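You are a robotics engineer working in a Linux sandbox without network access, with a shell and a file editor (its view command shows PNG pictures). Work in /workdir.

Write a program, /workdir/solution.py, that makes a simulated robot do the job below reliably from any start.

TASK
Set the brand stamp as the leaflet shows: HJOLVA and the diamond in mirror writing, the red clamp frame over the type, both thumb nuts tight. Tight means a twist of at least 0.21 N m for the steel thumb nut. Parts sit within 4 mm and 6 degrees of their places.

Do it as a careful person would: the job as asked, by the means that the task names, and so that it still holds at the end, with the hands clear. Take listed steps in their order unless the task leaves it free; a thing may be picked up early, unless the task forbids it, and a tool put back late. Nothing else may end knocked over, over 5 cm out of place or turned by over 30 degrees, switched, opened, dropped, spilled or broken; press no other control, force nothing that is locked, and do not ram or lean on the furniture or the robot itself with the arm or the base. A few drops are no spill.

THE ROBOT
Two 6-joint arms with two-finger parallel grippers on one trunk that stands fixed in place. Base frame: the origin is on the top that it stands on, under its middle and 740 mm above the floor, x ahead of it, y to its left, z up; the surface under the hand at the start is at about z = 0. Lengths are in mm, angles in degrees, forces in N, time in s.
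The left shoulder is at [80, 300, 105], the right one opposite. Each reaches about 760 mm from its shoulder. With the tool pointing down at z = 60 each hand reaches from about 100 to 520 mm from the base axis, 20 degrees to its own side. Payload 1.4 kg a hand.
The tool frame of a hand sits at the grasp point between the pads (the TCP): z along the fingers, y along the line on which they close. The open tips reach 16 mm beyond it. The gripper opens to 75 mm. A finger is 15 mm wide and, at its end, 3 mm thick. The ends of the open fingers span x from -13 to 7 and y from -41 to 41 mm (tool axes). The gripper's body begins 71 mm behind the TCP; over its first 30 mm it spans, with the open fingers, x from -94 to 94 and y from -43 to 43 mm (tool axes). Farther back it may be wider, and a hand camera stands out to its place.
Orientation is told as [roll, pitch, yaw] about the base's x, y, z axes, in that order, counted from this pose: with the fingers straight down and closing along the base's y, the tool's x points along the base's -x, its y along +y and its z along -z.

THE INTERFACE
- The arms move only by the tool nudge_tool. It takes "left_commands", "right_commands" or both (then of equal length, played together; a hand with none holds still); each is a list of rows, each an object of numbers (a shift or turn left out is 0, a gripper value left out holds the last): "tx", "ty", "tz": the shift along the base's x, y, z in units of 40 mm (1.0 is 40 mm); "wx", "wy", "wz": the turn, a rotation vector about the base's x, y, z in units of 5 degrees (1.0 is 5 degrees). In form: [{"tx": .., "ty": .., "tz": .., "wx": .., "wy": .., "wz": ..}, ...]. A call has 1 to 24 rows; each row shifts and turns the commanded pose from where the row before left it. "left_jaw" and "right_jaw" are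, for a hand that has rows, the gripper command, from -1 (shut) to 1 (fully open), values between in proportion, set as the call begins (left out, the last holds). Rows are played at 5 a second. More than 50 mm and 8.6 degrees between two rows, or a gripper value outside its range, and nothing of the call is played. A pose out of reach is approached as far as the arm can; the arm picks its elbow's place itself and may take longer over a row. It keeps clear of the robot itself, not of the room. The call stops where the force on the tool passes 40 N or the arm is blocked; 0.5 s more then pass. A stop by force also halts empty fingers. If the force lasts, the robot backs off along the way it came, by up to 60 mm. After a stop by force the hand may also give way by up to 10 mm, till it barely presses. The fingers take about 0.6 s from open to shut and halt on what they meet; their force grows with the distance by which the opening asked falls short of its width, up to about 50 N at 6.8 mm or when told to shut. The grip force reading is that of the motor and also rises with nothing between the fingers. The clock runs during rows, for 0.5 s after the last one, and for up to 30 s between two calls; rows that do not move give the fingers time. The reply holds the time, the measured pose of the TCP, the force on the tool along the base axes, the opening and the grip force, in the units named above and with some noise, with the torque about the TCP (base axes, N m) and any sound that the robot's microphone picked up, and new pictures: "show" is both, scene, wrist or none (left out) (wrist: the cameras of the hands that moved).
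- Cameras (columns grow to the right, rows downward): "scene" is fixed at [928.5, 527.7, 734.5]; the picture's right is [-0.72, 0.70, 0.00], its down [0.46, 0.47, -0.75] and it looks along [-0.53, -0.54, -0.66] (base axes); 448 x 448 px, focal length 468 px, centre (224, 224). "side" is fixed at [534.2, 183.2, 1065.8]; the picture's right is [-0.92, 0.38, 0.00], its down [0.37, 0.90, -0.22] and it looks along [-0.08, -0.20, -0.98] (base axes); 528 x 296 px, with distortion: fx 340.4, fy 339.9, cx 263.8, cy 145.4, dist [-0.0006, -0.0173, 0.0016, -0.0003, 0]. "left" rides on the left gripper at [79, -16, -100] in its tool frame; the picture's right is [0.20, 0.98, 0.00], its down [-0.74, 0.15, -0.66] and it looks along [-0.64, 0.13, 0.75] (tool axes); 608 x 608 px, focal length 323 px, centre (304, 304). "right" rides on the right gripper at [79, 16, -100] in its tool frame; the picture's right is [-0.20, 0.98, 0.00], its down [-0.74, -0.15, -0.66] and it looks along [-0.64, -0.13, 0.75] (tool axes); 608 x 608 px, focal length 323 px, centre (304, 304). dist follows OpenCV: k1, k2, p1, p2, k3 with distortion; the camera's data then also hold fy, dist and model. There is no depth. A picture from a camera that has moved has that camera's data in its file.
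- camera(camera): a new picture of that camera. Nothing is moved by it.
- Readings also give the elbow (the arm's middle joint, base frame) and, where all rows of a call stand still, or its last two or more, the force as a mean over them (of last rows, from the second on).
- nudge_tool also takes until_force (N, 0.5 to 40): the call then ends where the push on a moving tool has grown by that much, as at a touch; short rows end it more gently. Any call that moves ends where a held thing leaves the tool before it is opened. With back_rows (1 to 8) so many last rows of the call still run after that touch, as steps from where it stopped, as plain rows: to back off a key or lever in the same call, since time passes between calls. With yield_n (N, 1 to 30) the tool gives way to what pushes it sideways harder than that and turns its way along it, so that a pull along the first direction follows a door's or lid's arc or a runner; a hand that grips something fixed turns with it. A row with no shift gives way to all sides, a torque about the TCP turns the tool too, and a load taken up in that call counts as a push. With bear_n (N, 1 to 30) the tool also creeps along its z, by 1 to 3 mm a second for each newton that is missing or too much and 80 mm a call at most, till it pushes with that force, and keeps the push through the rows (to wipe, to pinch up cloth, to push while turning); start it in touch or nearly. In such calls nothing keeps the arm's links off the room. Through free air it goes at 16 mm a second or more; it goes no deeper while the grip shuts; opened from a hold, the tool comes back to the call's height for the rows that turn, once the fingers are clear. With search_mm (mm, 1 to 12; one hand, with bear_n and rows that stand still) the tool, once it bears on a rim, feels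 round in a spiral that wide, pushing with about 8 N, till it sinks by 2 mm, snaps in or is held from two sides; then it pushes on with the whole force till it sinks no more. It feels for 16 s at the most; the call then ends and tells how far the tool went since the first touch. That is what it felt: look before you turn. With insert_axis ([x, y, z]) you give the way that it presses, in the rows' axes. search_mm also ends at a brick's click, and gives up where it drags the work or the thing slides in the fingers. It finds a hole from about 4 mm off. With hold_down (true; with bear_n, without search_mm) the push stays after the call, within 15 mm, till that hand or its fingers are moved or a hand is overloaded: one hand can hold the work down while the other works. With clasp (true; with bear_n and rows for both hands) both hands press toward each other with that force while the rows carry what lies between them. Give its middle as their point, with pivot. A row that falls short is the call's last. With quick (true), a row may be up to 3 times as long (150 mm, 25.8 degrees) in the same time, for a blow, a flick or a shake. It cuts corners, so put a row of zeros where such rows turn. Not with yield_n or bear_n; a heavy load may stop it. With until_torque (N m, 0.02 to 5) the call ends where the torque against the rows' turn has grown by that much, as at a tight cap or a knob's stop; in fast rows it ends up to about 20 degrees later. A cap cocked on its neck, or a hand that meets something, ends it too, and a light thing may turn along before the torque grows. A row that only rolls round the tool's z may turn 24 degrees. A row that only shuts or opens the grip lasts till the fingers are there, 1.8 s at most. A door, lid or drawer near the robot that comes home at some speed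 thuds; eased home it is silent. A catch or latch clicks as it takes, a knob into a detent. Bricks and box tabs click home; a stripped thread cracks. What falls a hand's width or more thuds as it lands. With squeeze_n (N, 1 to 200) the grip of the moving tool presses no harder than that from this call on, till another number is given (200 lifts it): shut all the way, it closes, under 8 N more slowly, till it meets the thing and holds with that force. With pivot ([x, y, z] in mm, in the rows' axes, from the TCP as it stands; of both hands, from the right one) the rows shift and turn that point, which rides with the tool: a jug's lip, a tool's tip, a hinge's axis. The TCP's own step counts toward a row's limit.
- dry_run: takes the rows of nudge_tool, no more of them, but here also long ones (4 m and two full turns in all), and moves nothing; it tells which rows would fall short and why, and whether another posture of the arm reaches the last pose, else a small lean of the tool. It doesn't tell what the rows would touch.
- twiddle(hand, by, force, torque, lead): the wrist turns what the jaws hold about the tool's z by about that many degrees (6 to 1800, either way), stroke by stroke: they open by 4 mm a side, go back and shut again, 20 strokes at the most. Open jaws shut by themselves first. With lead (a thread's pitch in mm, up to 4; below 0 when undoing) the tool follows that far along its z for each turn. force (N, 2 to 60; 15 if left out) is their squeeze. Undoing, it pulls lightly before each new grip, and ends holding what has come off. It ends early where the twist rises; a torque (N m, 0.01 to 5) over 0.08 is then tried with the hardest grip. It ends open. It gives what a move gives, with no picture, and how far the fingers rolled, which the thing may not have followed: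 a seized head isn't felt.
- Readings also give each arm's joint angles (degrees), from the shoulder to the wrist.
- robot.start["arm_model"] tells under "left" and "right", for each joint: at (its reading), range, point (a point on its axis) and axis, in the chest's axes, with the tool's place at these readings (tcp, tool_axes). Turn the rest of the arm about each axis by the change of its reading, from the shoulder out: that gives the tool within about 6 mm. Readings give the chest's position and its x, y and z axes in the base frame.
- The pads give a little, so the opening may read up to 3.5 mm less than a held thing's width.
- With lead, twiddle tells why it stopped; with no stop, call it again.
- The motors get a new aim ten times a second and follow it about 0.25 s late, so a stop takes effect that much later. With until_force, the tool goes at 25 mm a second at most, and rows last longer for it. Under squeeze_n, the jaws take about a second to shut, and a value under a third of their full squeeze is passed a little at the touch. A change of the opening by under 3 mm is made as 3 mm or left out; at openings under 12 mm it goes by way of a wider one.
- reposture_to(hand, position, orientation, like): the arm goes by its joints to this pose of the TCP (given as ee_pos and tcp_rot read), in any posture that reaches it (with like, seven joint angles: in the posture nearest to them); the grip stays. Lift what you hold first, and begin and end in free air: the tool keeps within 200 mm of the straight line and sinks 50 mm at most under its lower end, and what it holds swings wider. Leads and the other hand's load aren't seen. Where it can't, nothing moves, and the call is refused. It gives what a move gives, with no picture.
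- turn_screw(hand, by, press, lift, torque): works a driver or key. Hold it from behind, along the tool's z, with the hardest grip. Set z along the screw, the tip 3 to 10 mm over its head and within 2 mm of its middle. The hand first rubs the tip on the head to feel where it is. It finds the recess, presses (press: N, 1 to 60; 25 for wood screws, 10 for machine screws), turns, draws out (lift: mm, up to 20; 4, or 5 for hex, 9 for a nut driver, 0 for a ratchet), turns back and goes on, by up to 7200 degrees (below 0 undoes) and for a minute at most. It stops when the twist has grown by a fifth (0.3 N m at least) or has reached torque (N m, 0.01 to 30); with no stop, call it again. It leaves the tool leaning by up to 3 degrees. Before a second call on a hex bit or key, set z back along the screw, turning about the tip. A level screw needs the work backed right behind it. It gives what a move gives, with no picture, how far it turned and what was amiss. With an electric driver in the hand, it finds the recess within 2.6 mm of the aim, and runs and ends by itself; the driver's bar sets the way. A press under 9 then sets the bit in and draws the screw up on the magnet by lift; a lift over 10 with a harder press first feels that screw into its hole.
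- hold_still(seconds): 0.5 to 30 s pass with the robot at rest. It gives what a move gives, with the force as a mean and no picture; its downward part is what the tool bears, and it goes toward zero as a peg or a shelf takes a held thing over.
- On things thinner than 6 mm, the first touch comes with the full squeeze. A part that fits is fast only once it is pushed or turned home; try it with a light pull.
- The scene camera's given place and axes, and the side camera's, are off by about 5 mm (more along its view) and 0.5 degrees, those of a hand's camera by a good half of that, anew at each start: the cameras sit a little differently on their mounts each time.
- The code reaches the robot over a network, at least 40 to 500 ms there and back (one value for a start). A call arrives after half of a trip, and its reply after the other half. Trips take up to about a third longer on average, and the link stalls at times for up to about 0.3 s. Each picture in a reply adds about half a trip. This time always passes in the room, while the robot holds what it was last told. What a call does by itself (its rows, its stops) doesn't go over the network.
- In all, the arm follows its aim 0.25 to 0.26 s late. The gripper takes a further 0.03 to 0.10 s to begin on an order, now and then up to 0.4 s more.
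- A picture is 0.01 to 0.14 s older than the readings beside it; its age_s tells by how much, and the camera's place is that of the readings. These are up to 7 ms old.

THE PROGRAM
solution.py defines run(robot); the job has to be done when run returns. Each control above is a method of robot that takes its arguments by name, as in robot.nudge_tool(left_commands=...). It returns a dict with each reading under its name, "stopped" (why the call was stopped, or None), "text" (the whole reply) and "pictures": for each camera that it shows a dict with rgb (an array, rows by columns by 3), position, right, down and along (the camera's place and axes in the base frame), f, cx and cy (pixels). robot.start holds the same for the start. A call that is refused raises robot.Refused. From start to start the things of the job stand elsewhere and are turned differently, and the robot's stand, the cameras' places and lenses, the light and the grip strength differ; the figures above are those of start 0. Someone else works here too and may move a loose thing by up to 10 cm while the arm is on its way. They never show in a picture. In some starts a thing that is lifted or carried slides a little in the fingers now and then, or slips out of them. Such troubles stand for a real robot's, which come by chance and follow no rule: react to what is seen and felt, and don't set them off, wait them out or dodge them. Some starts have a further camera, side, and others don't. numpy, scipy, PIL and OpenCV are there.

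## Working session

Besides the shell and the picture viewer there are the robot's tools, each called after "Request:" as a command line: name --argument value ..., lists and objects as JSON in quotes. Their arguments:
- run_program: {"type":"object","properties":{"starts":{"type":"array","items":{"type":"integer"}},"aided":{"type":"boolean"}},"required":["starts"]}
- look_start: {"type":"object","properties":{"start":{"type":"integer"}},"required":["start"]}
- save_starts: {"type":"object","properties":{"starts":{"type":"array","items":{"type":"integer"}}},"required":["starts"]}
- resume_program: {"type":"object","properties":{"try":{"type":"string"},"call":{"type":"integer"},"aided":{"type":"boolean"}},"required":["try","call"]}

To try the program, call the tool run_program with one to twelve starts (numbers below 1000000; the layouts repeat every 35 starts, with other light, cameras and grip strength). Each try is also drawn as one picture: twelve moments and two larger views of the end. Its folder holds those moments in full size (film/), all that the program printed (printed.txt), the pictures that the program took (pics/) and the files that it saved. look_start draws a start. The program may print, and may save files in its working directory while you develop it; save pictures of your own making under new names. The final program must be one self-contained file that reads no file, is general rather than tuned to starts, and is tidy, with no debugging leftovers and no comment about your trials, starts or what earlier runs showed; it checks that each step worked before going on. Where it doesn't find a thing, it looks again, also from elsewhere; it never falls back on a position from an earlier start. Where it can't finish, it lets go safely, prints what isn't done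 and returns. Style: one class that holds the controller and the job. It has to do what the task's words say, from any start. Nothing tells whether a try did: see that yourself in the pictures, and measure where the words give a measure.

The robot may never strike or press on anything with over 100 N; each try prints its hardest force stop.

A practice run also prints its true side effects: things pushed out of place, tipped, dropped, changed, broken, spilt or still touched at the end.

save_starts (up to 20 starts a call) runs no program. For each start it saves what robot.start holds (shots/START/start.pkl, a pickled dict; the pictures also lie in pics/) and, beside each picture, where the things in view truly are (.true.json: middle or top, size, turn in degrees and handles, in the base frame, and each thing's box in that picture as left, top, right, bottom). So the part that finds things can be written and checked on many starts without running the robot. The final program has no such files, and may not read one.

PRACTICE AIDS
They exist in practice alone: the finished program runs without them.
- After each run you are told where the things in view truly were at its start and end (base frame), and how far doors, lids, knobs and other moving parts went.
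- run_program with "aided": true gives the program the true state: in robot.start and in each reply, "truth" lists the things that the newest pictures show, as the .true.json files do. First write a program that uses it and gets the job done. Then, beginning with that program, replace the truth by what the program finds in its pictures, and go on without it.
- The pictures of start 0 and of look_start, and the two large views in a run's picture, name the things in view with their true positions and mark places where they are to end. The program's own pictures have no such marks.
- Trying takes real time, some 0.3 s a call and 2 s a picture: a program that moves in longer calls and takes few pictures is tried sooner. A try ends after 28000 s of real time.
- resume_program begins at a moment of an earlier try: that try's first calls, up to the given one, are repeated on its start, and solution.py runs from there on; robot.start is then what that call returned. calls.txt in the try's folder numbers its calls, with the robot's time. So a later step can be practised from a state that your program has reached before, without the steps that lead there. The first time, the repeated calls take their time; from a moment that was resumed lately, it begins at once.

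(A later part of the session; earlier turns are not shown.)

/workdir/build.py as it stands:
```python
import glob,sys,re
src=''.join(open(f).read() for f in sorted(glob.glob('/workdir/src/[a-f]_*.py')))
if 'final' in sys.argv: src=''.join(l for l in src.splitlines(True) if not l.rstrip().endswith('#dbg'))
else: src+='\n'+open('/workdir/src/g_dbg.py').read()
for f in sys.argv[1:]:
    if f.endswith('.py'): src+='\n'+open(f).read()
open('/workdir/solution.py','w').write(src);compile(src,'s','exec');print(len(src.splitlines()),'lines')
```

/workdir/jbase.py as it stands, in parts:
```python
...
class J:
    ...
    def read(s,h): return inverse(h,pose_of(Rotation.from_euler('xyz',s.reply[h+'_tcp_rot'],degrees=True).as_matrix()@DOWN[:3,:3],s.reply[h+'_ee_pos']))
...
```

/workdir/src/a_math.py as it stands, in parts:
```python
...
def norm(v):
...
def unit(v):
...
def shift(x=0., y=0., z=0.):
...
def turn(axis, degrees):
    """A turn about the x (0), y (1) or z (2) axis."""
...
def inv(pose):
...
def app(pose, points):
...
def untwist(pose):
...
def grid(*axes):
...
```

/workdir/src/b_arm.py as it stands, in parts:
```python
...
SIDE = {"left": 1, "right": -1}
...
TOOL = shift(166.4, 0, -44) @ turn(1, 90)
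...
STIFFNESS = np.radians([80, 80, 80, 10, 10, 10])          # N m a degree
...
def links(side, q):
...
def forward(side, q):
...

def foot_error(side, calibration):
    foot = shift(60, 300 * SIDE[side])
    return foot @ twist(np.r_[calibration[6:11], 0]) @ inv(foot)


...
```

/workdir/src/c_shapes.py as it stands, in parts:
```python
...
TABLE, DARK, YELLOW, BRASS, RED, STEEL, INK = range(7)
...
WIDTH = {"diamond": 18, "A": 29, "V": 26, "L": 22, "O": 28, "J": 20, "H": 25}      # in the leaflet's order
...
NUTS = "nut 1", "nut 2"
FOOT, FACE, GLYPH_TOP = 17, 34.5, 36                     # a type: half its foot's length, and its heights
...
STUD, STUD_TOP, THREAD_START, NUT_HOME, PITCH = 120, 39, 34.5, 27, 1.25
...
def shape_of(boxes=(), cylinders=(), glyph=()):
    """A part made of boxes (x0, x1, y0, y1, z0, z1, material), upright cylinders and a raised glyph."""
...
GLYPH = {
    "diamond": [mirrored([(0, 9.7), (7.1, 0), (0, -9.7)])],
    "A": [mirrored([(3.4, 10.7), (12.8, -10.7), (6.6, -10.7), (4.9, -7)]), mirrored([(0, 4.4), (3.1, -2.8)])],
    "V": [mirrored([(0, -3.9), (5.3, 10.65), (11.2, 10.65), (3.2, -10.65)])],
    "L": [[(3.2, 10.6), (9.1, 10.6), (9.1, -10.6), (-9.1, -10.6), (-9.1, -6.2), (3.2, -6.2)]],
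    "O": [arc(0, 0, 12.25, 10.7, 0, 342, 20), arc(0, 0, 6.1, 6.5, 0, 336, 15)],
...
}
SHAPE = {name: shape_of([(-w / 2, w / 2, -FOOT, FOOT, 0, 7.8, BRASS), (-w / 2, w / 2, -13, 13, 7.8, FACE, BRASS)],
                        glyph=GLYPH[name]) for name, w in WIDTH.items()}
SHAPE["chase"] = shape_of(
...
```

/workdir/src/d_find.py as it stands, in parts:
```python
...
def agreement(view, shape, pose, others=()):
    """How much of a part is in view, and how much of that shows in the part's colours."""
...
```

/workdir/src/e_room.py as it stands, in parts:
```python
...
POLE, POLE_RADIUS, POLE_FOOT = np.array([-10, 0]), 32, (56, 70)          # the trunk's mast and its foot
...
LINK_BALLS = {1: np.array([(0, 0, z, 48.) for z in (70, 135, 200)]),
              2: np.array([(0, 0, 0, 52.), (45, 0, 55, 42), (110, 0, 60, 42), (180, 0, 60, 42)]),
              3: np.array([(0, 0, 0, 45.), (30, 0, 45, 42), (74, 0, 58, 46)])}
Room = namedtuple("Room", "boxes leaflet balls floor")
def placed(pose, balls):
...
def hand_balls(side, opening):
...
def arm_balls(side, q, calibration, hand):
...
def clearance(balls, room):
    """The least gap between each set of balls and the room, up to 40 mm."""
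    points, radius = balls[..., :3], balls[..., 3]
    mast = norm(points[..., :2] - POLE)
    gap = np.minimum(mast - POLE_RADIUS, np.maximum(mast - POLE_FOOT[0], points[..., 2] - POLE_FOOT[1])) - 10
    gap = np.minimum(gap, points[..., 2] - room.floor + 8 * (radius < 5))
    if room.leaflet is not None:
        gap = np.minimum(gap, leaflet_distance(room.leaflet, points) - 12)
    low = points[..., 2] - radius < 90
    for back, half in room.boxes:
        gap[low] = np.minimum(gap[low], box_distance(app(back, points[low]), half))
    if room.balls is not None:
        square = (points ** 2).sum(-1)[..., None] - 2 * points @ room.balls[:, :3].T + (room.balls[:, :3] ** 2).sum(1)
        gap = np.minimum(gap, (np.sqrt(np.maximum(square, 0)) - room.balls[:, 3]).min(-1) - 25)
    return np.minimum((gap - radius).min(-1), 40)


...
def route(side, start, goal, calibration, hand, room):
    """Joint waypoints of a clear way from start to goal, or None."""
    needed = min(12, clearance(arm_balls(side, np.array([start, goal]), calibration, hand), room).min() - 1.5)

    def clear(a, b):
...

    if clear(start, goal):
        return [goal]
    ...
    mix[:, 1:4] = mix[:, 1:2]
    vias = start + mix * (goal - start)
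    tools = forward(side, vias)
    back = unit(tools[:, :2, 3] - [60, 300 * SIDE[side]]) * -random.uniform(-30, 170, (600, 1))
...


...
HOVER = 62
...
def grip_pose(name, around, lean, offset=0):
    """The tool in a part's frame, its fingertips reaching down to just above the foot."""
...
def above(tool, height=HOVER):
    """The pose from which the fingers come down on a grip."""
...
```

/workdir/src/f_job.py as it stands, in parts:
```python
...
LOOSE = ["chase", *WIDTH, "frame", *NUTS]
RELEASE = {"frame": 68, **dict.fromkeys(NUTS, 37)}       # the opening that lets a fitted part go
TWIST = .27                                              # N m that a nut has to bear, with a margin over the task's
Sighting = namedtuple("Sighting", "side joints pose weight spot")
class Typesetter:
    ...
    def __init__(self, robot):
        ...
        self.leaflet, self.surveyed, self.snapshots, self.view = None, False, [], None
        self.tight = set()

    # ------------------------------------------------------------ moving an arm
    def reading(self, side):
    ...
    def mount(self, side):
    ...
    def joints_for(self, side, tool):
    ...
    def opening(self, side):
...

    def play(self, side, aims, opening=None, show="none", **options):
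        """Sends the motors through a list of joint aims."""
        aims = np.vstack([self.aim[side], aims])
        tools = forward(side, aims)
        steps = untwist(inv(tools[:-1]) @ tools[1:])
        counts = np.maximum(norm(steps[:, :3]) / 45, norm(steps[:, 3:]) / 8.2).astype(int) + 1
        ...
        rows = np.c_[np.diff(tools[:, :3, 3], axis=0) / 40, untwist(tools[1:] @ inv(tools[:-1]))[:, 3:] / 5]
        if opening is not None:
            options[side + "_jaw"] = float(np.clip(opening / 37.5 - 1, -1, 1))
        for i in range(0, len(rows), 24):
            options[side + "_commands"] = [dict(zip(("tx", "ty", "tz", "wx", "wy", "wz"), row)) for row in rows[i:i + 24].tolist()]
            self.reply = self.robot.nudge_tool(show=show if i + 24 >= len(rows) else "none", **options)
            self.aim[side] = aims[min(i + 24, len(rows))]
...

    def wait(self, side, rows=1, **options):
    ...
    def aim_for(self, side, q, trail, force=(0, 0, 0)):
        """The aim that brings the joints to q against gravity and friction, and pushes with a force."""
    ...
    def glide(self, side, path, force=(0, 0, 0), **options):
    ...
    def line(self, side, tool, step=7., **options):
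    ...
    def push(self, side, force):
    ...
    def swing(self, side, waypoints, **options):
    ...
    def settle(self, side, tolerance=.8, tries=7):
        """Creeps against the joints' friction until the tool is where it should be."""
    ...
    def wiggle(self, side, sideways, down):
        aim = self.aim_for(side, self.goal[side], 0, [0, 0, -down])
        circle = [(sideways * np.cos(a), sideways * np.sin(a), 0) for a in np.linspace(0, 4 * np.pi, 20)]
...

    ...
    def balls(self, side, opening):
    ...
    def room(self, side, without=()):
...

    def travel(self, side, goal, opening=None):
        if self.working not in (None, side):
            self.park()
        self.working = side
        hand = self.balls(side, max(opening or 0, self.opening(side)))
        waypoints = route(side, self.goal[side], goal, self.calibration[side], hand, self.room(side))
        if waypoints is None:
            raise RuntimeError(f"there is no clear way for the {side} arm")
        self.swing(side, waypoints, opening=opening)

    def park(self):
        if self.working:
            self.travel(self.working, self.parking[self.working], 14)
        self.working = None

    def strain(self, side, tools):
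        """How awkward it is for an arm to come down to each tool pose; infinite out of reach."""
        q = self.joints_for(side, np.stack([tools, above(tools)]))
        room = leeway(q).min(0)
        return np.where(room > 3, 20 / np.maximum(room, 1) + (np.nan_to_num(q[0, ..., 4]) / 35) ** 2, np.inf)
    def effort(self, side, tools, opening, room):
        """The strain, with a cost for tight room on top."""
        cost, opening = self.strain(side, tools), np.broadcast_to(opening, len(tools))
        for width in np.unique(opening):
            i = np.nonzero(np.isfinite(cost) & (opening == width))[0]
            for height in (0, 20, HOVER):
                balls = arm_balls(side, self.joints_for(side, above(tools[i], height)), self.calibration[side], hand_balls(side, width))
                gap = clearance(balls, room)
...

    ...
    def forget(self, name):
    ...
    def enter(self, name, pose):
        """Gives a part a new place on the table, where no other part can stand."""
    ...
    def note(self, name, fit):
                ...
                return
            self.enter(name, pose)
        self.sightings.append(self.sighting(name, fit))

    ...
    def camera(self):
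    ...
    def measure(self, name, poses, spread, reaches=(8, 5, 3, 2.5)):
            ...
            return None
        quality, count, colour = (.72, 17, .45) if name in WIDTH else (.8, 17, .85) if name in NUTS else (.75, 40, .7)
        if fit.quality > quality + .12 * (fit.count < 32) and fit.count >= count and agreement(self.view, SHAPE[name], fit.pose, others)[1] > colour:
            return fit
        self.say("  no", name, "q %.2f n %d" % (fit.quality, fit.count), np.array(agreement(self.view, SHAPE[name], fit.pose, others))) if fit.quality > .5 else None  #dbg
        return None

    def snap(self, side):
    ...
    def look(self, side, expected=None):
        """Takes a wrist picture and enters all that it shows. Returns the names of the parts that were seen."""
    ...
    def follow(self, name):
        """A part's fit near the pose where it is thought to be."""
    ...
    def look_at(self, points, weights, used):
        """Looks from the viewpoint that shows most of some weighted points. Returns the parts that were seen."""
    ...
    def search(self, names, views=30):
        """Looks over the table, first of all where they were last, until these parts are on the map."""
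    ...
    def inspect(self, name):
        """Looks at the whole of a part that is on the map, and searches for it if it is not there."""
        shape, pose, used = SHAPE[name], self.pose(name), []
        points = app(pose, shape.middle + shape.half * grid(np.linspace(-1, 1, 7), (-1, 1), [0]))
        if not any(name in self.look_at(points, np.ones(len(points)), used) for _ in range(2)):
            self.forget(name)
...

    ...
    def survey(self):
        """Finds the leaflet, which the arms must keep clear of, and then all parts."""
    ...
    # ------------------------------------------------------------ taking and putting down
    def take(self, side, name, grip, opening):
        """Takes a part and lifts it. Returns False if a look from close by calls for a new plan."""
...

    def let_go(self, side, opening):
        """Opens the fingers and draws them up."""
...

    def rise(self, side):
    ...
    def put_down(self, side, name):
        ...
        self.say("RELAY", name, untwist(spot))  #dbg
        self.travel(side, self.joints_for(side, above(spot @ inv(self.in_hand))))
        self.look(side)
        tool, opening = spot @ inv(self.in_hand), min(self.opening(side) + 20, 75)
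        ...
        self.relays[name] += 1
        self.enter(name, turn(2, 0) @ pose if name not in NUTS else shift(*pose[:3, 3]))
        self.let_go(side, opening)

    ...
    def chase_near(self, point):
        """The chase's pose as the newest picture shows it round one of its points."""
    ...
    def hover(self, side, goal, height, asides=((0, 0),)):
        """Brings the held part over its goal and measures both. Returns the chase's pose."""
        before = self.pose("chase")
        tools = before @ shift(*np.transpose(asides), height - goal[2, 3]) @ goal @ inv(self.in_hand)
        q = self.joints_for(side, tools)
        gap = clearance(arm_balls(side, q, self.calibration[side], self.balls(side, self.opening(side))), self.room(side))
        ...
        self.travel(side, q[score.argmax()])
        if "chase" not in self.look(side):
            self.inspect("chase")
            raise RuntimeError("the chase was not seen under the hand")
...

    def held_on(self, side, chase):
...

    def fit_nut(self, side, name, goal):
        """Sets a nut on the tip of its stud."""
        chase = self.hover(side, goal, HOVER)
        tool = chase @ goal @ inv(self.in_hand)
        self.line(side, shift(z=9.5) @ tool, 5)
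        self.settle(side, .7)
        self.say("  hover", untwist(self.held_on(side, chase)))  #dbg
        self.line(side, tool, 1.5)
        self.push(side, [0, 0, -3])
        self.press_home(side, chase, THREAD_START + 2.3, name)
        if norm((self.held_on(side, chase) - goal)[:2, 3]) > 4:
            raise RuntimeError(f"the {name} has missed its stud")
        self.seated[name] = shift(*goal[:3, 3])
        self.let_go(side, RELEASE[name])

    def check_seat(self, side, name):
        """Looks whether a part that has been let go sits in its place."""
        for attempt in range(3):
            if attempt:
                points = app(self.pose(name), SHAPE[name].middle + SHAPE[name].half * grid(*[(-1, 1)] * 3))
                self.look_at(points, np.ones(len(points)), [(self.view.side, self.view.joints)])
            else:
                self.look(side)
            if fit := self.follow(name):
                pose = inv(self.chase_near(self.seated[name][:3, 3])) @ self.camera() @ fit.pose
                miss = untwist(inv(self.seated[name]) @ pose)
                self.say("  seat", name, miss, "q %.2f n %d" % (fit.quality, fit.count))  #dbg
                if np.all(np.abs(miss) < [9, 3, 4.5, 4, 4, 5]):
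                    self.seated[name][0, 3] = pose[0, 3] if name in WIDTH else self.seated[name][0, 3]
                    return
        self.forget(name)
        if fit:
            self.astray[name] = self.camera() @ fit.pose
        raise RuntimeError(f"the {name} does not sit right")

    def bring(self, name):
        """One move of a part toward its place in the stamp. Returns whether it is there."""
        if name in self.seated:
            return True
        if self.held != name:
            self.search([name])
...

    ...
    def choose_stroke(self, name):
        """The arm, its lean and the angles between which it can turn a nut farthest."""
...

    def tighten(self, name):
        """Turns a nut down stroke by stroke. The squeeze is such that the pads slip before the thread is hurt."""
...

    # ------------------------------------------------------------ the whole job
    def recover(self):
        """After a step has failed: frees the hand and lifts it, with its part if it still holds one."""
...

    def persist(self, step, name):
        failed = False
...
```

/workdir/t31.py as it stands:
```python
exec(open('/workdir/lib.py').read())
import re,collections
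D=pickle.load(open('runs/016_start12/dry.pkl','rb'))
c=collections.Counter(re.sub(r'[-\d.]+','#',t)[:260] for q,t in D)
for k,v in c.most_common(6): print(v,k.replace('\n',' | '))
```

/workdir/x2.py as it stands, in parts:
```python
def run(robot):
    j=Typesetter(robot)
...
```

```bash
cd /workdir && cat >> t31.py <<'E'
rows=[]
for q,t in D:
    m=re.search(r'fall short: row ([\d, ]+)\(',t);bad=bool(m)
    if bad and m.group(1).strip()!='2': continue
    F=links('left',q);H=placed(F[-1]@TOOL,hand_balls('left',75))
    def gap(B): return (norm(H[:,None,:3]-B[:,:3])-H[:,None,3]-B[:,3]).min()
    base=gap(np.array([(60,300,z,55.) for z in (20,55,90,120)]));up=gap(placed(F[1],LINK_BALLS[1]));fore=gap(placed(F[2],LINK_BALLS[2]))
    pole=(norm(H[:,:2]-POLE)-H[:,3]-POLE_RADIUS).min()
    rows.append((bad,base,up,fore,pole,*q,float(re.search(r'short by ([\d.]+)',t).group(1)) if bad else 0))
R=np.array(rows);np.set_printoptions(precision=0)
g=np.minimum(R[:,1],R[:,2])
b=R[R[:,0]==1];print(b[np.argsort(-np.minimum(b[:,1],b[:,2]))][:14,1:])
b=R[R[:,0]==0];print(b[np.argsort(np.minimum(b[:,1],b[:,2]))][:14,1:])
E
python3 t31.py | tail -28
```

```text
[[ 122.  122.   37.  -52.  -80.   -5.  122.   63.    0.  -97.   38.]
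 [  93.  102.   43.   15.  -92.  -18.  132.   53.   15.  -46.  137.]
 [  74.   67.   21.   45.  -84.  -21.  116.   85.    0.  -78.  155.]
 [  99.   59.   28.  -14.  -94.   12.  116.   76.   18.   35.  166.]
 [  98.   57.   33.    5.  -85.   18.  111.   69.    8.   22.   41.]
 [  32.   57.   40.  337.   72.  -13.  143.   57.   -6.  -39.   12.]
 [  11.   53.   36.   40.  -74.  -25.  147.   65.   19. -111.   30.]
 [   9.   61.   40.  309.   18.  -18.  151.   57.   17.   60.   13.]
 [   8.   33.   28.   57.  -66.  -30.  138.   77.   19. -105.    6.]
 [   8.   63.   40.  201.    9.  -22.  149.   58.   -9.  -59.    5.]
 [   6.   53.   37.  332.   85.  -10.  147.   63.  -23.  -48.   34.]
 [   4.   32.   32.  322.   83.  -11.  145.   72.  -31.  -46.   11.]
 [   3.   22.   26.  189.   10.  -33.  133.   79.    0.  -43.    7.]
 [   3.   28.   37.  130.  -40.    9.  143.   64.  -20.  -26.   65.]]
[[ 20. -22.  22. 161. -46. -12. 128.  84.   3.   9.   0.]
 [  9. -17.  30. 260.  40. -18. 135.  73.  -1.  -8.   0.]
 [  5. -16.  24. 315.  20.   8. 129.  81.  10.  13.   0.]
 [ 30. -11.  32. 233. -16.  19. 130.  71.  -2.  -2.   0.]
 [-10.   9.  44. 206. -31. -28. 138.  50.  -4.  10.   0.]
 [  3.  -8.  32. 172. -38. -30. 139.  71.  -0.  32.   0.]
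 [ 22.  -7.  34. 139. -53.   4. 129.  67.   1.   2.   0.]
 [ 13.  -4.  36. 177. -42. -14. 129.  65.  -0.   8.   0.]
 [ 19.  -4.  36. 203. -34.   7. 130.  63.   2.   5.   0.]
 [ -2.   9.  43. 242. -14.  -9. 137.  52.  -0.   0.   0.]
 [ -1.  17.  36. 206.   2.   2. 142.  64. -13. -23.   0.]
 [ 17.   1.  38. 269.   3.  -2. 130.  62.  -0.  -1.   0.]
 [ 43.   1.  31. 339.  26.  22. 125.  72.   8.   9.   0.]
 [  2.   9.  39. 146. -47. -14. 144.  59.  -3. -20.   0.]]
```

```bash
cd /workdir && cp -r src src_v1 && cat > ed.py <<'E'
import glob
def sub(old,new,count=1):
    hits=[f for f in sorted(glob.glob('/workdir/src/*.py')) if old in open(f).read()]
    assert len(hits)==1,(len(hits),old[:80])
    s=open(hits[0]).read();assert count==0 or s.count(old)==count,(s.count(old),old[:80])
    open(hits[0],'w').write(s.replace(old,new))
def span(a,b,new):
    """replace from the text a up to (not including) the text b"""
    hits=[f for f in sorted(glob.glob('/workdir/src/*.py')) if a in open(f).read()]
    assert len(hits)==1,(len(hits),a[:80])
    s=open(hits[0]).read();assert s.count(a)==1,a;i=s.index(a);j=s.index(b,i+1) if b else len(s)
    open(hits[0],'w').write(s[:i]+new+s[j:])
E
cat > p1.py <<'E'
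from ed import *
# own foot
sub('''    gap = np.minimum(gap, points[..., 2] - room.floor + 8 * (radius < 5))
''','''    gap = np.minimum(gap, points[..., 2] - room.floor + 8 * (radius < 5))
    foot = np.maximum(np.hypot(points[..., 0] - 60, np.abs(points[..., 1]) - 300) - 67, points[..., 2] - 180)
    gap = np.where(radius < 40, np.minimum(gap, foot), gap)
''')
# type model: bevelled edges
sub('''SHAPE = {name: shape_of([(-w / 2, w / 2, -FOOT, FOOT, 0, 7.8, BRASS), (-w / 2, w / 2, -13, 13, 7.8, FACE, BRASS)],
                        glyph=GLYPH[name]) for name, w in WIDTH.items()}''',
'''SHAPE = {name: shape_of([(.1 - w / 2, w / 2 - .1, -FOOT, FOOT, 0, 7.8, BRASS), (.1 - w / 2, w / 2 - .1, -12.87, 12.87, 7.8, FACE, BRASS)],
                        glyph=[[(.99 * x, .99 * y) for x, y in loop] for loop in GLYPH[name]]) for name, w in WIDTH.items()}''')
# lenient colours
span('''        quality, count, colour = (.72''','''        self.say("  no"''','''        quality, count, colour = (.72, 17, .45) if name in WIDTH else (.8, 17, .85) if name in NUTS else (.75, 40, .7)
        if name not in NUTS and fit.quality > .85 and fit.count > 2 * count:
            colour /= 2
        if fit.quality > quality + .12 * (fit.count < 32) and fit.count >= count and agreement(self.view, SHAPE[name], fit.pose, others)[1] > colour:
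            return fit
''')
sub('if fit.quality > .5 else None  #dbg','if fit.quality > .7 else None  #dbg')
# remember failed poses, check the way with the robot's own guard
sub('''        self.tight = set()
''','''        self.tight = set()
        self.target, self.failures = None, []     # the arm and tool pose last aimed for, and those that went wrong
''')
span('''    def play(self''','''        aims = np.vstack([self.aim[side], aims])''','''    def play(self, side, aims, opening=None, show="none", **options):
        """Sends the motors through a list of joint aims."""
''')
span('''        tools = forward(side, aims)
        rows = np.c_''','''        if opening is not None:''','''        rows = rows_through(forward(side, aims))
''')
sub('''            options[side + "_commands"] = [dict(zip(("tx", "ty", "tz", "wx", "wy", "wz"), row)) for row in rows[i:i + 24].tolist()]
''','''            options[side + "_commands"] = rows[i:i + 24]
''')
sub('''def foot_error(''','''def rows_through(tools):
    """The robot's command rows that lead from the first pose through the others."""
    steps = np.c_[np.diff(tools[:, :3, 3], axis=0) / 40, untwist(tools[1:] @ inv(tools[:-1]))[:, 3:] / 5]
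    return [dict(zip(("tx", "ty", "tz", "wx", "wy", "wz"), step)) for step in steps.tolist()]


def foot_error(''')
span('''    def travel(self''','''    def park(self''','''    def travel(self, side, goal, opening=None):
        if self.working not in (None, side):
            self.park()
        self.working = side
        hand = self.balls(side, max(opening or 0, self.opening(side)))
        waypoints = route(side, self.goal[side], goal, self.calibration[side], hand, self.room(side))
        if waypoints is None:
            raise RuntimeError(f"there is no clear way for the {side} arm")
        self.swing(side, waypoints, opening=opening)

    def approach(self, side, tool, height=HOVER, opening=None):
        """Takes the hand to a pose above a tool pose, and makes sure that the robot lets it go down from there."""
        self.target = side, tool
        self.travel(side, self.joints_for(side, above(tool, height)), opening)
        aims = [self.aim[side], self.aim_for(side, self.joints_for(side, tool), 0)]
        if "body" in self.robot.dry_run(**{side + "_commands": rows_through(forward(side, aims))})["text"]:
            raise RuntimeError(f"the {side} hand would come too close to the robot")

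''')
sub('''        cost, opening = self.strain(side, tools), np.broadcast_to(opening, len(tools))
''','''        cost, opening = self.strain(side, tools), np.broadcast_to(opening, len(tools))
        for arm, failed in self.failures:
            apart = untwist(inv(failed) @ tools)
            cost += 5 * (arm == side) * ((norm(apart[:, :3]) < 30) & (norm(apart[:, 3:]) < 26))
''')
sub('''        aim = self.aim_for(side, self.goal[side], 0, [0, 0, -down])''','''        aim = self.aim_for(side, self.goal[side], self.trail[side] * [0, 1, 1, 0, 0, 0], [0, 0, -down])''')
# take
span('''    def take(self''','''    def let_go(self''','''    def find_again(self, side, name):
        """Whether a new picture shows a part that is about to be taken."""
        seen = self.look(side, name)
        if name in self.astray and (fit := self.follow(name)):
            self.astray[name] = self.camera() @ fit.pose
            return True
        return name in seen

    def take(self, side, name, grip, opening):
        """Takes a part and lifts it. Returns False if a look from close by calls for a new plan."""
        tool = self.pose(name) @ turn(2, grip.skew) @ grip.tool
        self.approach(side, tool, opening=opening)
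        for height in (28, 0):
            if not self.find_again(side, name):
                self.rise(side)
                self.inspect(name)
                raise RuntimeError(f"the {name} was not seen under the hand")
            planned, tool = tool, self.pose(name) @ turn(2, grip.skew) @ grip.tool
            change = untwist(inv(planned) @ tool)
            if max(norm(change[:3]), 1.4 * norm(change[3:])) > 14 or np.isinf(self.effort(side, tool[None], opening, self.room(side, [name]))[0]):
                self.rise(side)
                return False
            self.line(side, above(tool, height), 5)
            self.settle(side, 1.3, 2)
        self.say("  pre", untwist(inv(tool) @ self.tool(side)))  #dbg
        if self.tool(side)[2, 3] - tool[2, 3] > 5:
            raise RuntimeError(f"the fingers did not get down beside the {name}")
        self.wait(side, 5, opening=0, squeeze_n=200)
        in_hand = inv(grip.tool)
        in_hand[[0, 2], 3] = (inv(self.tool(side)) @ self.pose(name))[[0, 2], 3]
        self.forget(name)
        self.say("  shut", self.opening(side))  #dbg
        if not -3.5 < self.opening(side) - grip.width < 2:
            raise RuntimeError(f"the fingers did not get hold of the {name}")
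        self.held, self.in_hand = name, in_hand
        self.line(side, above(tool), 6)
        return True

''')
sub('''        """Looks at the whole of a part that is on the map, and searches for it if it is not there."""
        shape,''','''        """Looks at the whole of a part that is on the map, and searches for it if it is not there."""
        if name not in self.spot and name not in self.astray:
            return
        shape,''')
sub('''        self.travel(side, self.joints_for(side, above(spot @ inv(self.in_hand))))
''','''        self.approach(side, spot @ inv(self.in_hand))
''')
sub("self.enter(name, turn(2, 0) @ pose if name not in NUTS else shift(*pose[:3, 3]))","self.enter(name, pose)")
sub('''        before = self.pose("chase")
        tools = before @''','''        before = self.pose("chase")
        self.target = side, before @ goal @ inv(self.in_hand)
        tools = before @''')
sub('''        if "chase" not in self.look(side):
            self.inspect''','''        if "chase" not in self.look(side, "chase"):
            self.inspect''')
# nuts
span('''    def fit_nut(self''','''    def bring(self''','''    def fit_nut(self, side, name, goal):
        """Feels the tip of the stud with the nut's rim, then lowers the nut until it has sunk below that height."""
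        chase = self.hover(side, goal, HOVER)

        def lower(aside, depth):
            tool = chase @ goal @ inv(self.in_hand) @ shift(*aside)
            self.line(side, shift(z=9) @ tool, 4)
            self.settle(side, .7)
            self.say("  hover", untwist(self.held_on(side, chase)))  #dbg
            self.line(side, shift(z=STUD_TOP - THREAD_START - depth) @ tool, 1.5, force=[0, 0, -.5])
            self.push(side, [0, 0, -2])
            self.say("  touch", untwist(self.held_on(side, chase)))  #dbg
            return self.held_on(side, chase)[2, 3]

        self.line(side, chase @ shift(z=15) @ goal @ inv(self.in_hand))
        miss = STUD_TOP - lower((0, 8.5 * SIDE[side]), 3)
        if abs(miss) > 6:
            raise RuntimeError(f"the {name} has missed its stud")
        ray = unit(self.in_hand[:3, 3] - self.mount(side)[:3, 3])
        self.in_hand = shift(*ray * miss / (self.tool(side)[2, :3] @ ray)) @ self.in_hand
        self.line(side, shift(z=6) @ self.tool(side), 3)
        for aside in ((0, 0), (2.2, 0), (-2.2, 0), (0, 2.2), (0, -2.2)):
            lower(aside, 5)
            for sideways in (1.2, 1.8, None):
                x, y, z = (self.held_on(side, chase) - goal)[:3, 3]
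                if z < 2 and np.hypot(x, y) < 4.5:
                    self.seated[name] = shift(*goal[:3, 3])
                    self.let_go(side, RELEASE[name])
                    return
                if sideways:
                    self.wiggle(side, sideways, 2.5)
                    self.say("  wiggled", untwist(self.held_on(side, chase)))  #dbg
        raise RuntimeError(f"the {name} does not go onto its stud")

    def seen_in_place(self, side, name):
        """Whether a part of the stamp is seen to sit right, and its pose if it is seen at all."""
        pose, used = None, []
        for attempt in range(3):
            if attempt:
                points = app(self.pose(name), SHAPE[name].middle + SHAPE[name].half * grid(*[(-1, 1)] * 3))
                self.look_at(points, np.ones(len(points)), used)
            else:
                self.look(side)
                used.append((side, self.view.joints))
            if fit := self.follow(name):
                pose = self.camera() @ fit.pose
                place = self.chase_near(self.seated[name][:3, 3]) @ self.seated[name]
                miss = untwist(inv(place) @ pose)
                ray = unit(SHAPE[name].middle - app(inv(place), self.camera()[:3, 3]))
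                self.say("  seat", name, miss, "q %.2f n %d" % (fit.quality, fit.count), "ray %.1f" % (miss[:3] @ ray))  #dbg
                miss[:3] -= ray * np.clip(miss[2] / ray[2], -1.5, 5)
                if np.all(np.abs(miss) < [9 if name in WIDTH else 3.5, 3.5, 2.5, 5, 5, 5]):
                    self.seated[name][0, 3] += miss[0] * self.seated[name][0, 0] * (name in WIDTH)
                    return True, pose
        return False, pose

    def check_seat(self, side, name):
        right, pose = self.seen_in_place(side, name)
        if not right:
            self.forget(name)
            if pose is not None:
                self.astray[name] = pose
            raise RuntimeError(f"the {name} does not sit right")

''')
span('''    def tighten(self''','''    # ------------------------------------------------------------ the whole job''','''    def grip_nut(self, side, name, squeeze):
        self.wait(side, 4, opening=0, squeeze_n=squeeze)
        if abs(self.opening(side) - 27.3) > 2.5:
            raise RuntimeError(f"the fingers did not get hold of the {name}")

    def twist_on(self, side, point):
        """The torque with which an upright axis through a point resists a clockwise turn of the hand."""
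        lever = (self.tool(side)[:3, 3] - point) / 1000
        return self.reply[side + "_ft_torque"][2] + np.cross(lever, self.reply[side + "_ft_force"])[2]

    def pull_tight(self, side, name, joints_at, angle):
        """Turns a nut on in steps so small that the twist cannot overshoot. Returns whether it has come tight."""
        self.glide(side, joints_at(angle - np.arange(2, 9, 2)))
        self.wait(side, 3)
        axis, turned, twist_now = self.pose(name)[:3, 3], 8, 0
        friction = self.twist_on(side, axis)
        self.grip_nut(side, name, 200)
        while turned < 60 and (turned < 25 or twist_now > .08):
            turned += max((TWIST - twist_now) / STIFFNESS[5], .6)
            self.glide(side, joints_at([angle - turned] * 2), force=[0, 0, -1])
            twist_now = self.twist_on(side, axis) - friction
            self.say("  twist %.1f %.2f (%.2f)" % (turned, twist_now, friction))  #dbg
            if twist_now > TWIST:
                return True
        return False

    def tighten(self, name):
        """Runs a nut down stroke by stroke, with a light grip, and then pulls it tight."""
        side, lean, start, end = self.choose_stroke(name)
        angles, stud = np.linspace(start, end, int((start - end) / 7.9) + 1), self.stud[name]
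        self.approach(side, self.pose(name) @ grip_pose(name, start, lean), 35, RELEASE[name])
        self.look(side)
        chase, resists = self.chase_near([stud, 0, NUT_HOME]), False

        def tool_at(angle):
            return chase @ shift(stud, 0, self.seated[name][2, 3] + 2) @ grip_pose(name, np.asarray(angle), lean)

        def joints_at(angle):
            return self.joints_for(side, tool_at(angle))

        self.line(side, above(tool_at(start), 14))
        self.settle(side, 1.2, 3)
        self.line(side, tool_at(start), 4)
        for count in range(int(3600 / (start - end)) + 4):
            self.settle(side, 1.3, 2)
            if resists:
                if self.pull_tight(side, name, joints_at, start):
                    break
                resists = False
            else:
                self.grip_nut(side, name, 25)
                try:
                    self.glide(side, joints_at(angles[1:]), force=[0, 0, -2 if count < 2 else -1], until_torque=.16)
                    resists = self.twist_on(side, self.pose(name)[:3, 3]) > .2
                except RuntimeError as stop:
                    self.say("  STOP", stop)  #dbg
                    resists = True
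                self.say("  stroke", count, self.reply[side + "_ft_torque"], untwist(inv(tool_at(end)) @ self.tool(side)))  #dbg
            reached = norm(joints_at(angles) - self.goal[side]).argmin()
            self.seated[name][2, 3] = max(self.seated[name][2, 3] - PITCH * (start - angles[reached]) / 360, NUT_HOME)
            self.wait(side, 1, opening=RELEASE[name])
            self.glide(side, joints_at(angles[reached::-1]))
        else:
            raise RuntimeError(f"the {name} does not come tight")
        self.let_go(side, RELEASE[name])
        run_down = self.seated[name][2, 3] < NUT_HOME + .8
        self.seated[name][2, 3] = NUT_HOME
        if not (self.seen_in_place(side, name)[0] or run_down):
            raise RuntimeError(f"the {name} has jammed above the frame")
        self.tight.add(name)
        return True

''')
sub("TWIST = .27 ","TWIST = .34 ")
span('''    def persist(self''','''def run(robot)''','''    def persist(self, step, name=None):
        """Repeats a step until it reports success, by other ways where one has failed."""
        failed = False
        for _ in range(14):
            self.target = None
            try:
                if failed:
                    self.recover()
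                if step(name):
                    return
                failed = False
            except (RuntimeError, self.robot.Refused) as trouble:
                print(f"Trying again: {trouble}.")
                self.say("TROUBLE", trouble)  #dbg
                self.failures += [self.target] if self.target else []
                failed = True
        raise LookupError(f"the {name or 'last step'} has failed too often")

    def clear_hands(self, _):
        if self.held:
            self.put_down(self.working, self.held)
        self.park()
        return True

    def assemble(self):
        self.survey()
        for name in [*WIDTH, "frame"]:
            self.persist(self.bring, name)
        self.search(NUTS)
        along = [(inv(self.pose("chase")) @ self.pose(name))[0, 3] for name in NUTS]
        self.stud = dict(zip(NUTS, (-STUD, STUD) if along[0] < along[1] else (STUD, -STUD)))
        for name in NUTS:
            self.persist(lambda nut: self.bring(nut) and self.tighten(nut), name)

    def set_stamp(self):
        for work in (self.assemble, lambda: self.persist(self.clear_hands)):
            try:
                work()
            except (LookupError, RuntimeError, self.robot.Refused) as trouble:
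                print(f"Giving up: {trouble}.")
        self.audit()  #dbg
        left = [f"the {name} is not set" for name in LOOSE[1:] if name not in self.seated]
        left += [f"the {name} is not tight" for name in NUTS if name in self.seated and name not in self.tight]
        print(f"Not done: {', '.join(left)}." if left else "The stamp is set.")


''')
E
python3 p1.py && python3 build.py && cat t26.py && python3 t30.py 015_start6 015_start1 015_start12 015_start8 | awk '{for(i=1;i<=NF;i++) if($i=="ray") print $3,$(i+1)}' | tr '\n' ';'
```

```text
1803 lines
import os;os.chdir('/tmp')
exec(open('/workdir/solution.py').read())
import json,sys,time
exec('def tname'+open('/workdir/lib.py').read().split('def tname')[1].split('def load_view')[0])
LF={5:(634,174,-94),7:(569,188,-86)}
def world(s):
    th=sum((json.load(open(f'/workdir/shots/{s}/pics/000_{c}.true.json'))['things'] for c in ('scene','side','left','right')),[])
    seen=[];[seen.append(t) for t in th if t['centre'] not in [u['centre'] for u in seen]];T=truths(seen)
    class R: start=pickle.load(open(f'/workdir/shots/{s}/start.pkl','rb'))
    j=Typesetter(R);j.leaflet=T.get('leaflet',planar(*LF.get(s,(0,0,0))));j.surveyed=True
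    for n in LOOSE: j.enter(n,T[n])
    for side in SIDE:
        choices = PARKED + np.outer([0, -12, -25], np.eye(6)[0]) * SIDE[side]
        gap = clearance(arm_balls(side, choices, CALIBRATION, hand_balls(side, 14)), Room([], j.leaflet, None, 0))
        j.goal[side]=j.parking[side] = choices[np.argmax(np.minimum(gap, 35))]
    j.tool=lambda side:true_tool(side,j.goal[side],j.calibration[side]);j.opening=lambda side:27
    return j
def go(j,side,T,o):
    if j.working not in(None,side): j.goal[j.working]=j.parking[j.working]
    j.working=side;q=j.joints_for(side,T);w=route(side,j.goal[side],q,j.calibration[side],j.balls(side,o),j.room(side));j.goal[side]=q
    return '!' if w is None else '~'*(len(w)-1)
if __name__=='__main__':
  for s in eval(sys.argv[1]):
    j=world(s);out=[];t0=time.time()
    along=[(inv(j.pose("chase"))@j.pose(n))[0,3] for n in NUTS];j.stud=dict(zip(NUTS,(-STUD,STUD) if along[0]<along[1] else (STUD,-STUD)))
    for n in LOOSE[1:]:
        o=n[0]+n[-1]*(n in NUTS)+':'
        try:
          for k in range(4):
            side,g,op,direct=j.choose_grip(n);lean=np.degrees(np.arcsin(g.tool[2,0]))
            o+='%s%d%s'%(side[0],round(lean),'s%d'%g.skew if g.skew else '')+go(j,side,above(j.pose(n)@turn(2,g.skew)@g.tool),op)
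            j.forget(n);j.held=n;j.in_hand=inv(g.tool)
            if direct:
                goal=j.fitting_effort(side,n,g.tool[None])[1][0];o+=go(j,side,j.pose('chase')@shift(z=60-goal[2,3])@goal@g.tool,27);j.held=None;j.seated[n]=goal
                if n in WIDTH and overhang(n,turn(2,yaw_of(goal))@g.tool)>2: o+='o%d'%overhang(n,turn(2,yaw_of(goal))@g.tool)
                break
            sp=j.choose_spot(side,n);o+=go(j,side,above(sp@g.tool),27)+'>';j.held=None;j.relays[n]+=1;j.enter(n,sp)
          if n in NUTS: h,l,a,b=j.choose_stroke(n);o+='[%s%d %d]'%(h[0],l,a-b)
        except (LookupError,RuntimeError) as e:
            o+='FAIL '+str(e)[:9];j.held=None
            if n not in j.seated:
                if n in j.spot: j.forget(n)
                j.seated[n]=j.goals(n)[0]
        out.append(o)
    print(s,' '.join(out),'%.0fs'%(time.time()-t0),flush=True)
diamond 1.1;A 2.1;V 2.1;V 1.2;L 2.5;O 2.0;J 1.7;H 0.9;frame -2.1;frame 1.7;frame 1.0;nut 2.1;nut 5.9;diamond 0.8;A 1.6;A 0.9;V 0.3;V 1.3;L 0.6;O 1.3;J -0.8;J 1.4;H 1.8;frame 1.0;nut 3.6;nut 0.7;diamond 1.8;A 2.6;V 2.0;V -0.3;L -0.9;O 2.0;diamond 0.5;A 1.5;
```

```bash
cd /workdir && (timeout 560 python3 t26.py "range(1,35,2)" > /tmp/a.txt 2>&1 & timeout 560 python3 t26.py "range(0,35,2)" > /tmp/b.txt 2>&1; wait); sort -n /tmp/a.txt /tmp/b.txt | grep '!\|FAIL\|Err' ; wc -l /tmp/a.txt /tmp/b.txt
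```

```text
0 d:r-30o5 A:r-45 V:l-30>r-38 L:r0~>r-45o3 O:FAIL the place J:FAIL the place H:FAIL the place f:r-45 n1:FAIL the place n2:r-38[r30 120] 2s
3 d:l-45o8 A:r-10>r-50 V:r-20>l-50o2 L:FAIL the place O:FAIL the place J:FAIL the place H:FAIL the place f:l0>l-45 n1:FAIL the place n2:l-38[l38 96] 2s
4 d:r-30 A:r-10!>l-10 V:l-20>l-10 L:r-10>r-20 O:l-10 J:l-20>l-20 H:l20>l-20 f:l-10 n1:l-20[l10 176] n2:r-20[r10 176] 4s
10 d:l-30>l-10 A:l-20>l-10 V:r-10~>l-10 L:l-50>l-10 O:r-10>l-10 J:l-10>l-10! H:l-10 f:l-20 n1:l-10[l10 176] n2:r-30[l20 152] 4s
13 d:r-30~ A:r-30 V:l0 L:l-10!>l-10! O:l-20 J:l-30 H:l-20 f:l-20 n1:l-10[l10 176] n2:l-20[r10 176] 4s
23 d:r-30 A:l-20>r-20 V:FAIL the V is  L:r-10>r-20 O:r-20 J:r-20 H:r-30 f:r-20 n1:FAIL the nut 1 n2:r-10[r10 176] 3s
32 d:r-30 A:r-10>r-20 V:l-20>r-20 L:l-10>r-20 O:FAIL the O is  J:r-10 H:r-38>r-10 f:r-20 n1:FAIL the nut 1 n2:r-30[r10 176] 3s
  17 /tmp/a.txt
  18 /tmp/b.txt
  35 total
```

```bash
cd /workdir && cat > t32.py <<'E'
src=open('/workdir/t26.py').read()
src=src.replace("    return '!' if w is None","""    if w is None: 
        hand=j.balls(side,o);R=j.room(side);cal=j.calibration[side];print(side,'from',q0.round(0),'to',q.round(0),'tool',T[:3,3].round(0))
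        for nm,qq in (('start',q0),('goal',q)):
            B=arm_balls(side,qq[None],cal,hand);print('  ',nm,clearance(B,R).round(1),'no boxes',clearance(B,R._replace(boxes=[])).round(1),'no leaflet',clearance(B,R._replace(leaflet=None)).round(1),'no arm',clearance(B,R._replace(balls=None)).round(1))
        B=arm_balls(side,np.linspace(q0,q,12),cal,hand);print('  ',clearance(B,R).round(0),clearance(B,Room([],None,None,0)).round(0))
    return '!' if w is None""").replace("j.working=side;q=","q0=j.goal[side];j.working=side;q=")
exec(src)
E
python3 t32.py "[4,10,13]"
```

```text
right from [ 75.   1. 110.  60.   4. -17.] to [ 62.  -8. 118.  71.  -9.  92.] tool [152. -85.  94.]
   start [40.] no boxes [40.] no leaflet [40.] no arm [40.]
   goal [13.6] no boxes [13.6] no leaflet [13.6] no arm [13.6]
   [40. 40. 40. 40. 40. 40. 39. 23.  9.  2.  3. 14.] [40. 40. 40. 40. 40. 40. 39. 23.  9.  2.  3. 14.]
4 d:r-30 A:r-10!>l-10 V:l-20>l-10 L:r-10>r-20 O:l-10 J:l-20>l-20 H:l20>l-20 f:l-10 n1:l-20[l10 176] n2:r-20[r10 176] 4s
left from [-72.  10. 100.  68. -11.  78.] to [ -69.   10.   99.   72.    9. -100.] tool [154.  -3.  94.]
   start [40.] no boxes [40.] no leaflet [40.] no arm [40.]
   goal [40.] no boxes [40.] no leaflet [40.] no arm [40.]
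   [ 40.  40.  40.  40.  40.  40.  40.  19. -10. -18.   5.  40.] [ 40.  40.  40.  40.  40.  40.  40.  19. -10. -18.   5.  40.]
10 d:l-30>l-10 A:l-20>l-10 V:r-10~>l-10 L:l-50>l-10 O:r-10>l-10 J:l-10>l-10! H:l-10 f:l-20 n1:l-10[l10 176] n2:r-30[l20 152] 4s
left from [-69.  11.  99.  61.   1. -13.] to [ -70.   10.   99.   72.    9. -100.] tool [152.  -5.  94.]
   start [40.] no boxes [40.] no leaflet [40.] no arm [40.]
   goal [39.2] no boxes [39.2] no leaflet [39.2] no arm [39.2]
   [ 40.  40.  29.  14.   1.  -9. -12. -10.  -2.  10.  24.  39.] [ 40.  40.  29.  14.   1.  -9. -12. -10.  -2.  10.  24.  39.]
left from [ -70.   10.   99.   72.    9. -100.] to [-72.  10. 100.  68. -11.  78.] tool [166.   3.  94.]
   start [39.2] no boxes [39.2] no leaflet [39.2] no arm [39.2]
   goal [40.] no boxes [40.] no leaflet [40.] no arm [40.]
   [ 39.   3. -21. -13.  16.  40.  40.  40.  40.  40.  40.  40.] [ 39.   3. -21. -13.  16.  40.  40.  40.  40.  40.  40.  40.]
13 d:r-30~ A:r-30 V:l0 L:l-10!>l-10! O:l-20 J:l-30 H:l-20 f:l-20 n1:l-10[l10 176] n2:l-20[r10 176] 4s
```

```bash
cd /workdir && python3 - <<'E'
from ed import *
sub('''    vias = start + mix * (goal - start)
''','''    vias = start + mix * (goal - start) + random.normal(size=(600, 6)) * [22, 0, 0, 0, 6, 10] * random.integers(0, 2, (600, 1))
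''')
E
python3 build.py && python3 t32.py "[4,10,13]"
```

```text
1803 lines
4 d:r-30 A:r-10~>l-10 V:l-20>l-10 L:r-10>r-20 O:l-10 J:l-20>l-20 H:l20>l-20 f:l-10 n1:l-20[l10 176] n2:r-20[r10 176] 4s
10 d:l-30>l-10 A:l-20>l-10 V:r-10~>l-10 L:l-50>l-10 O:r-10>l-10 J:l-10>l-10~ H:l-10 f:l-20 n1:l-10[l10 176] n2:r-30[l20 152] 4s
13 d:r-30~ A:r-30 V:l0 L:l-10~>l-10~ O:l-20 J:l-30 H:l-20 f:l-20 n1:l-10[l10 176] n2:l-20[r10 176] 3s
```

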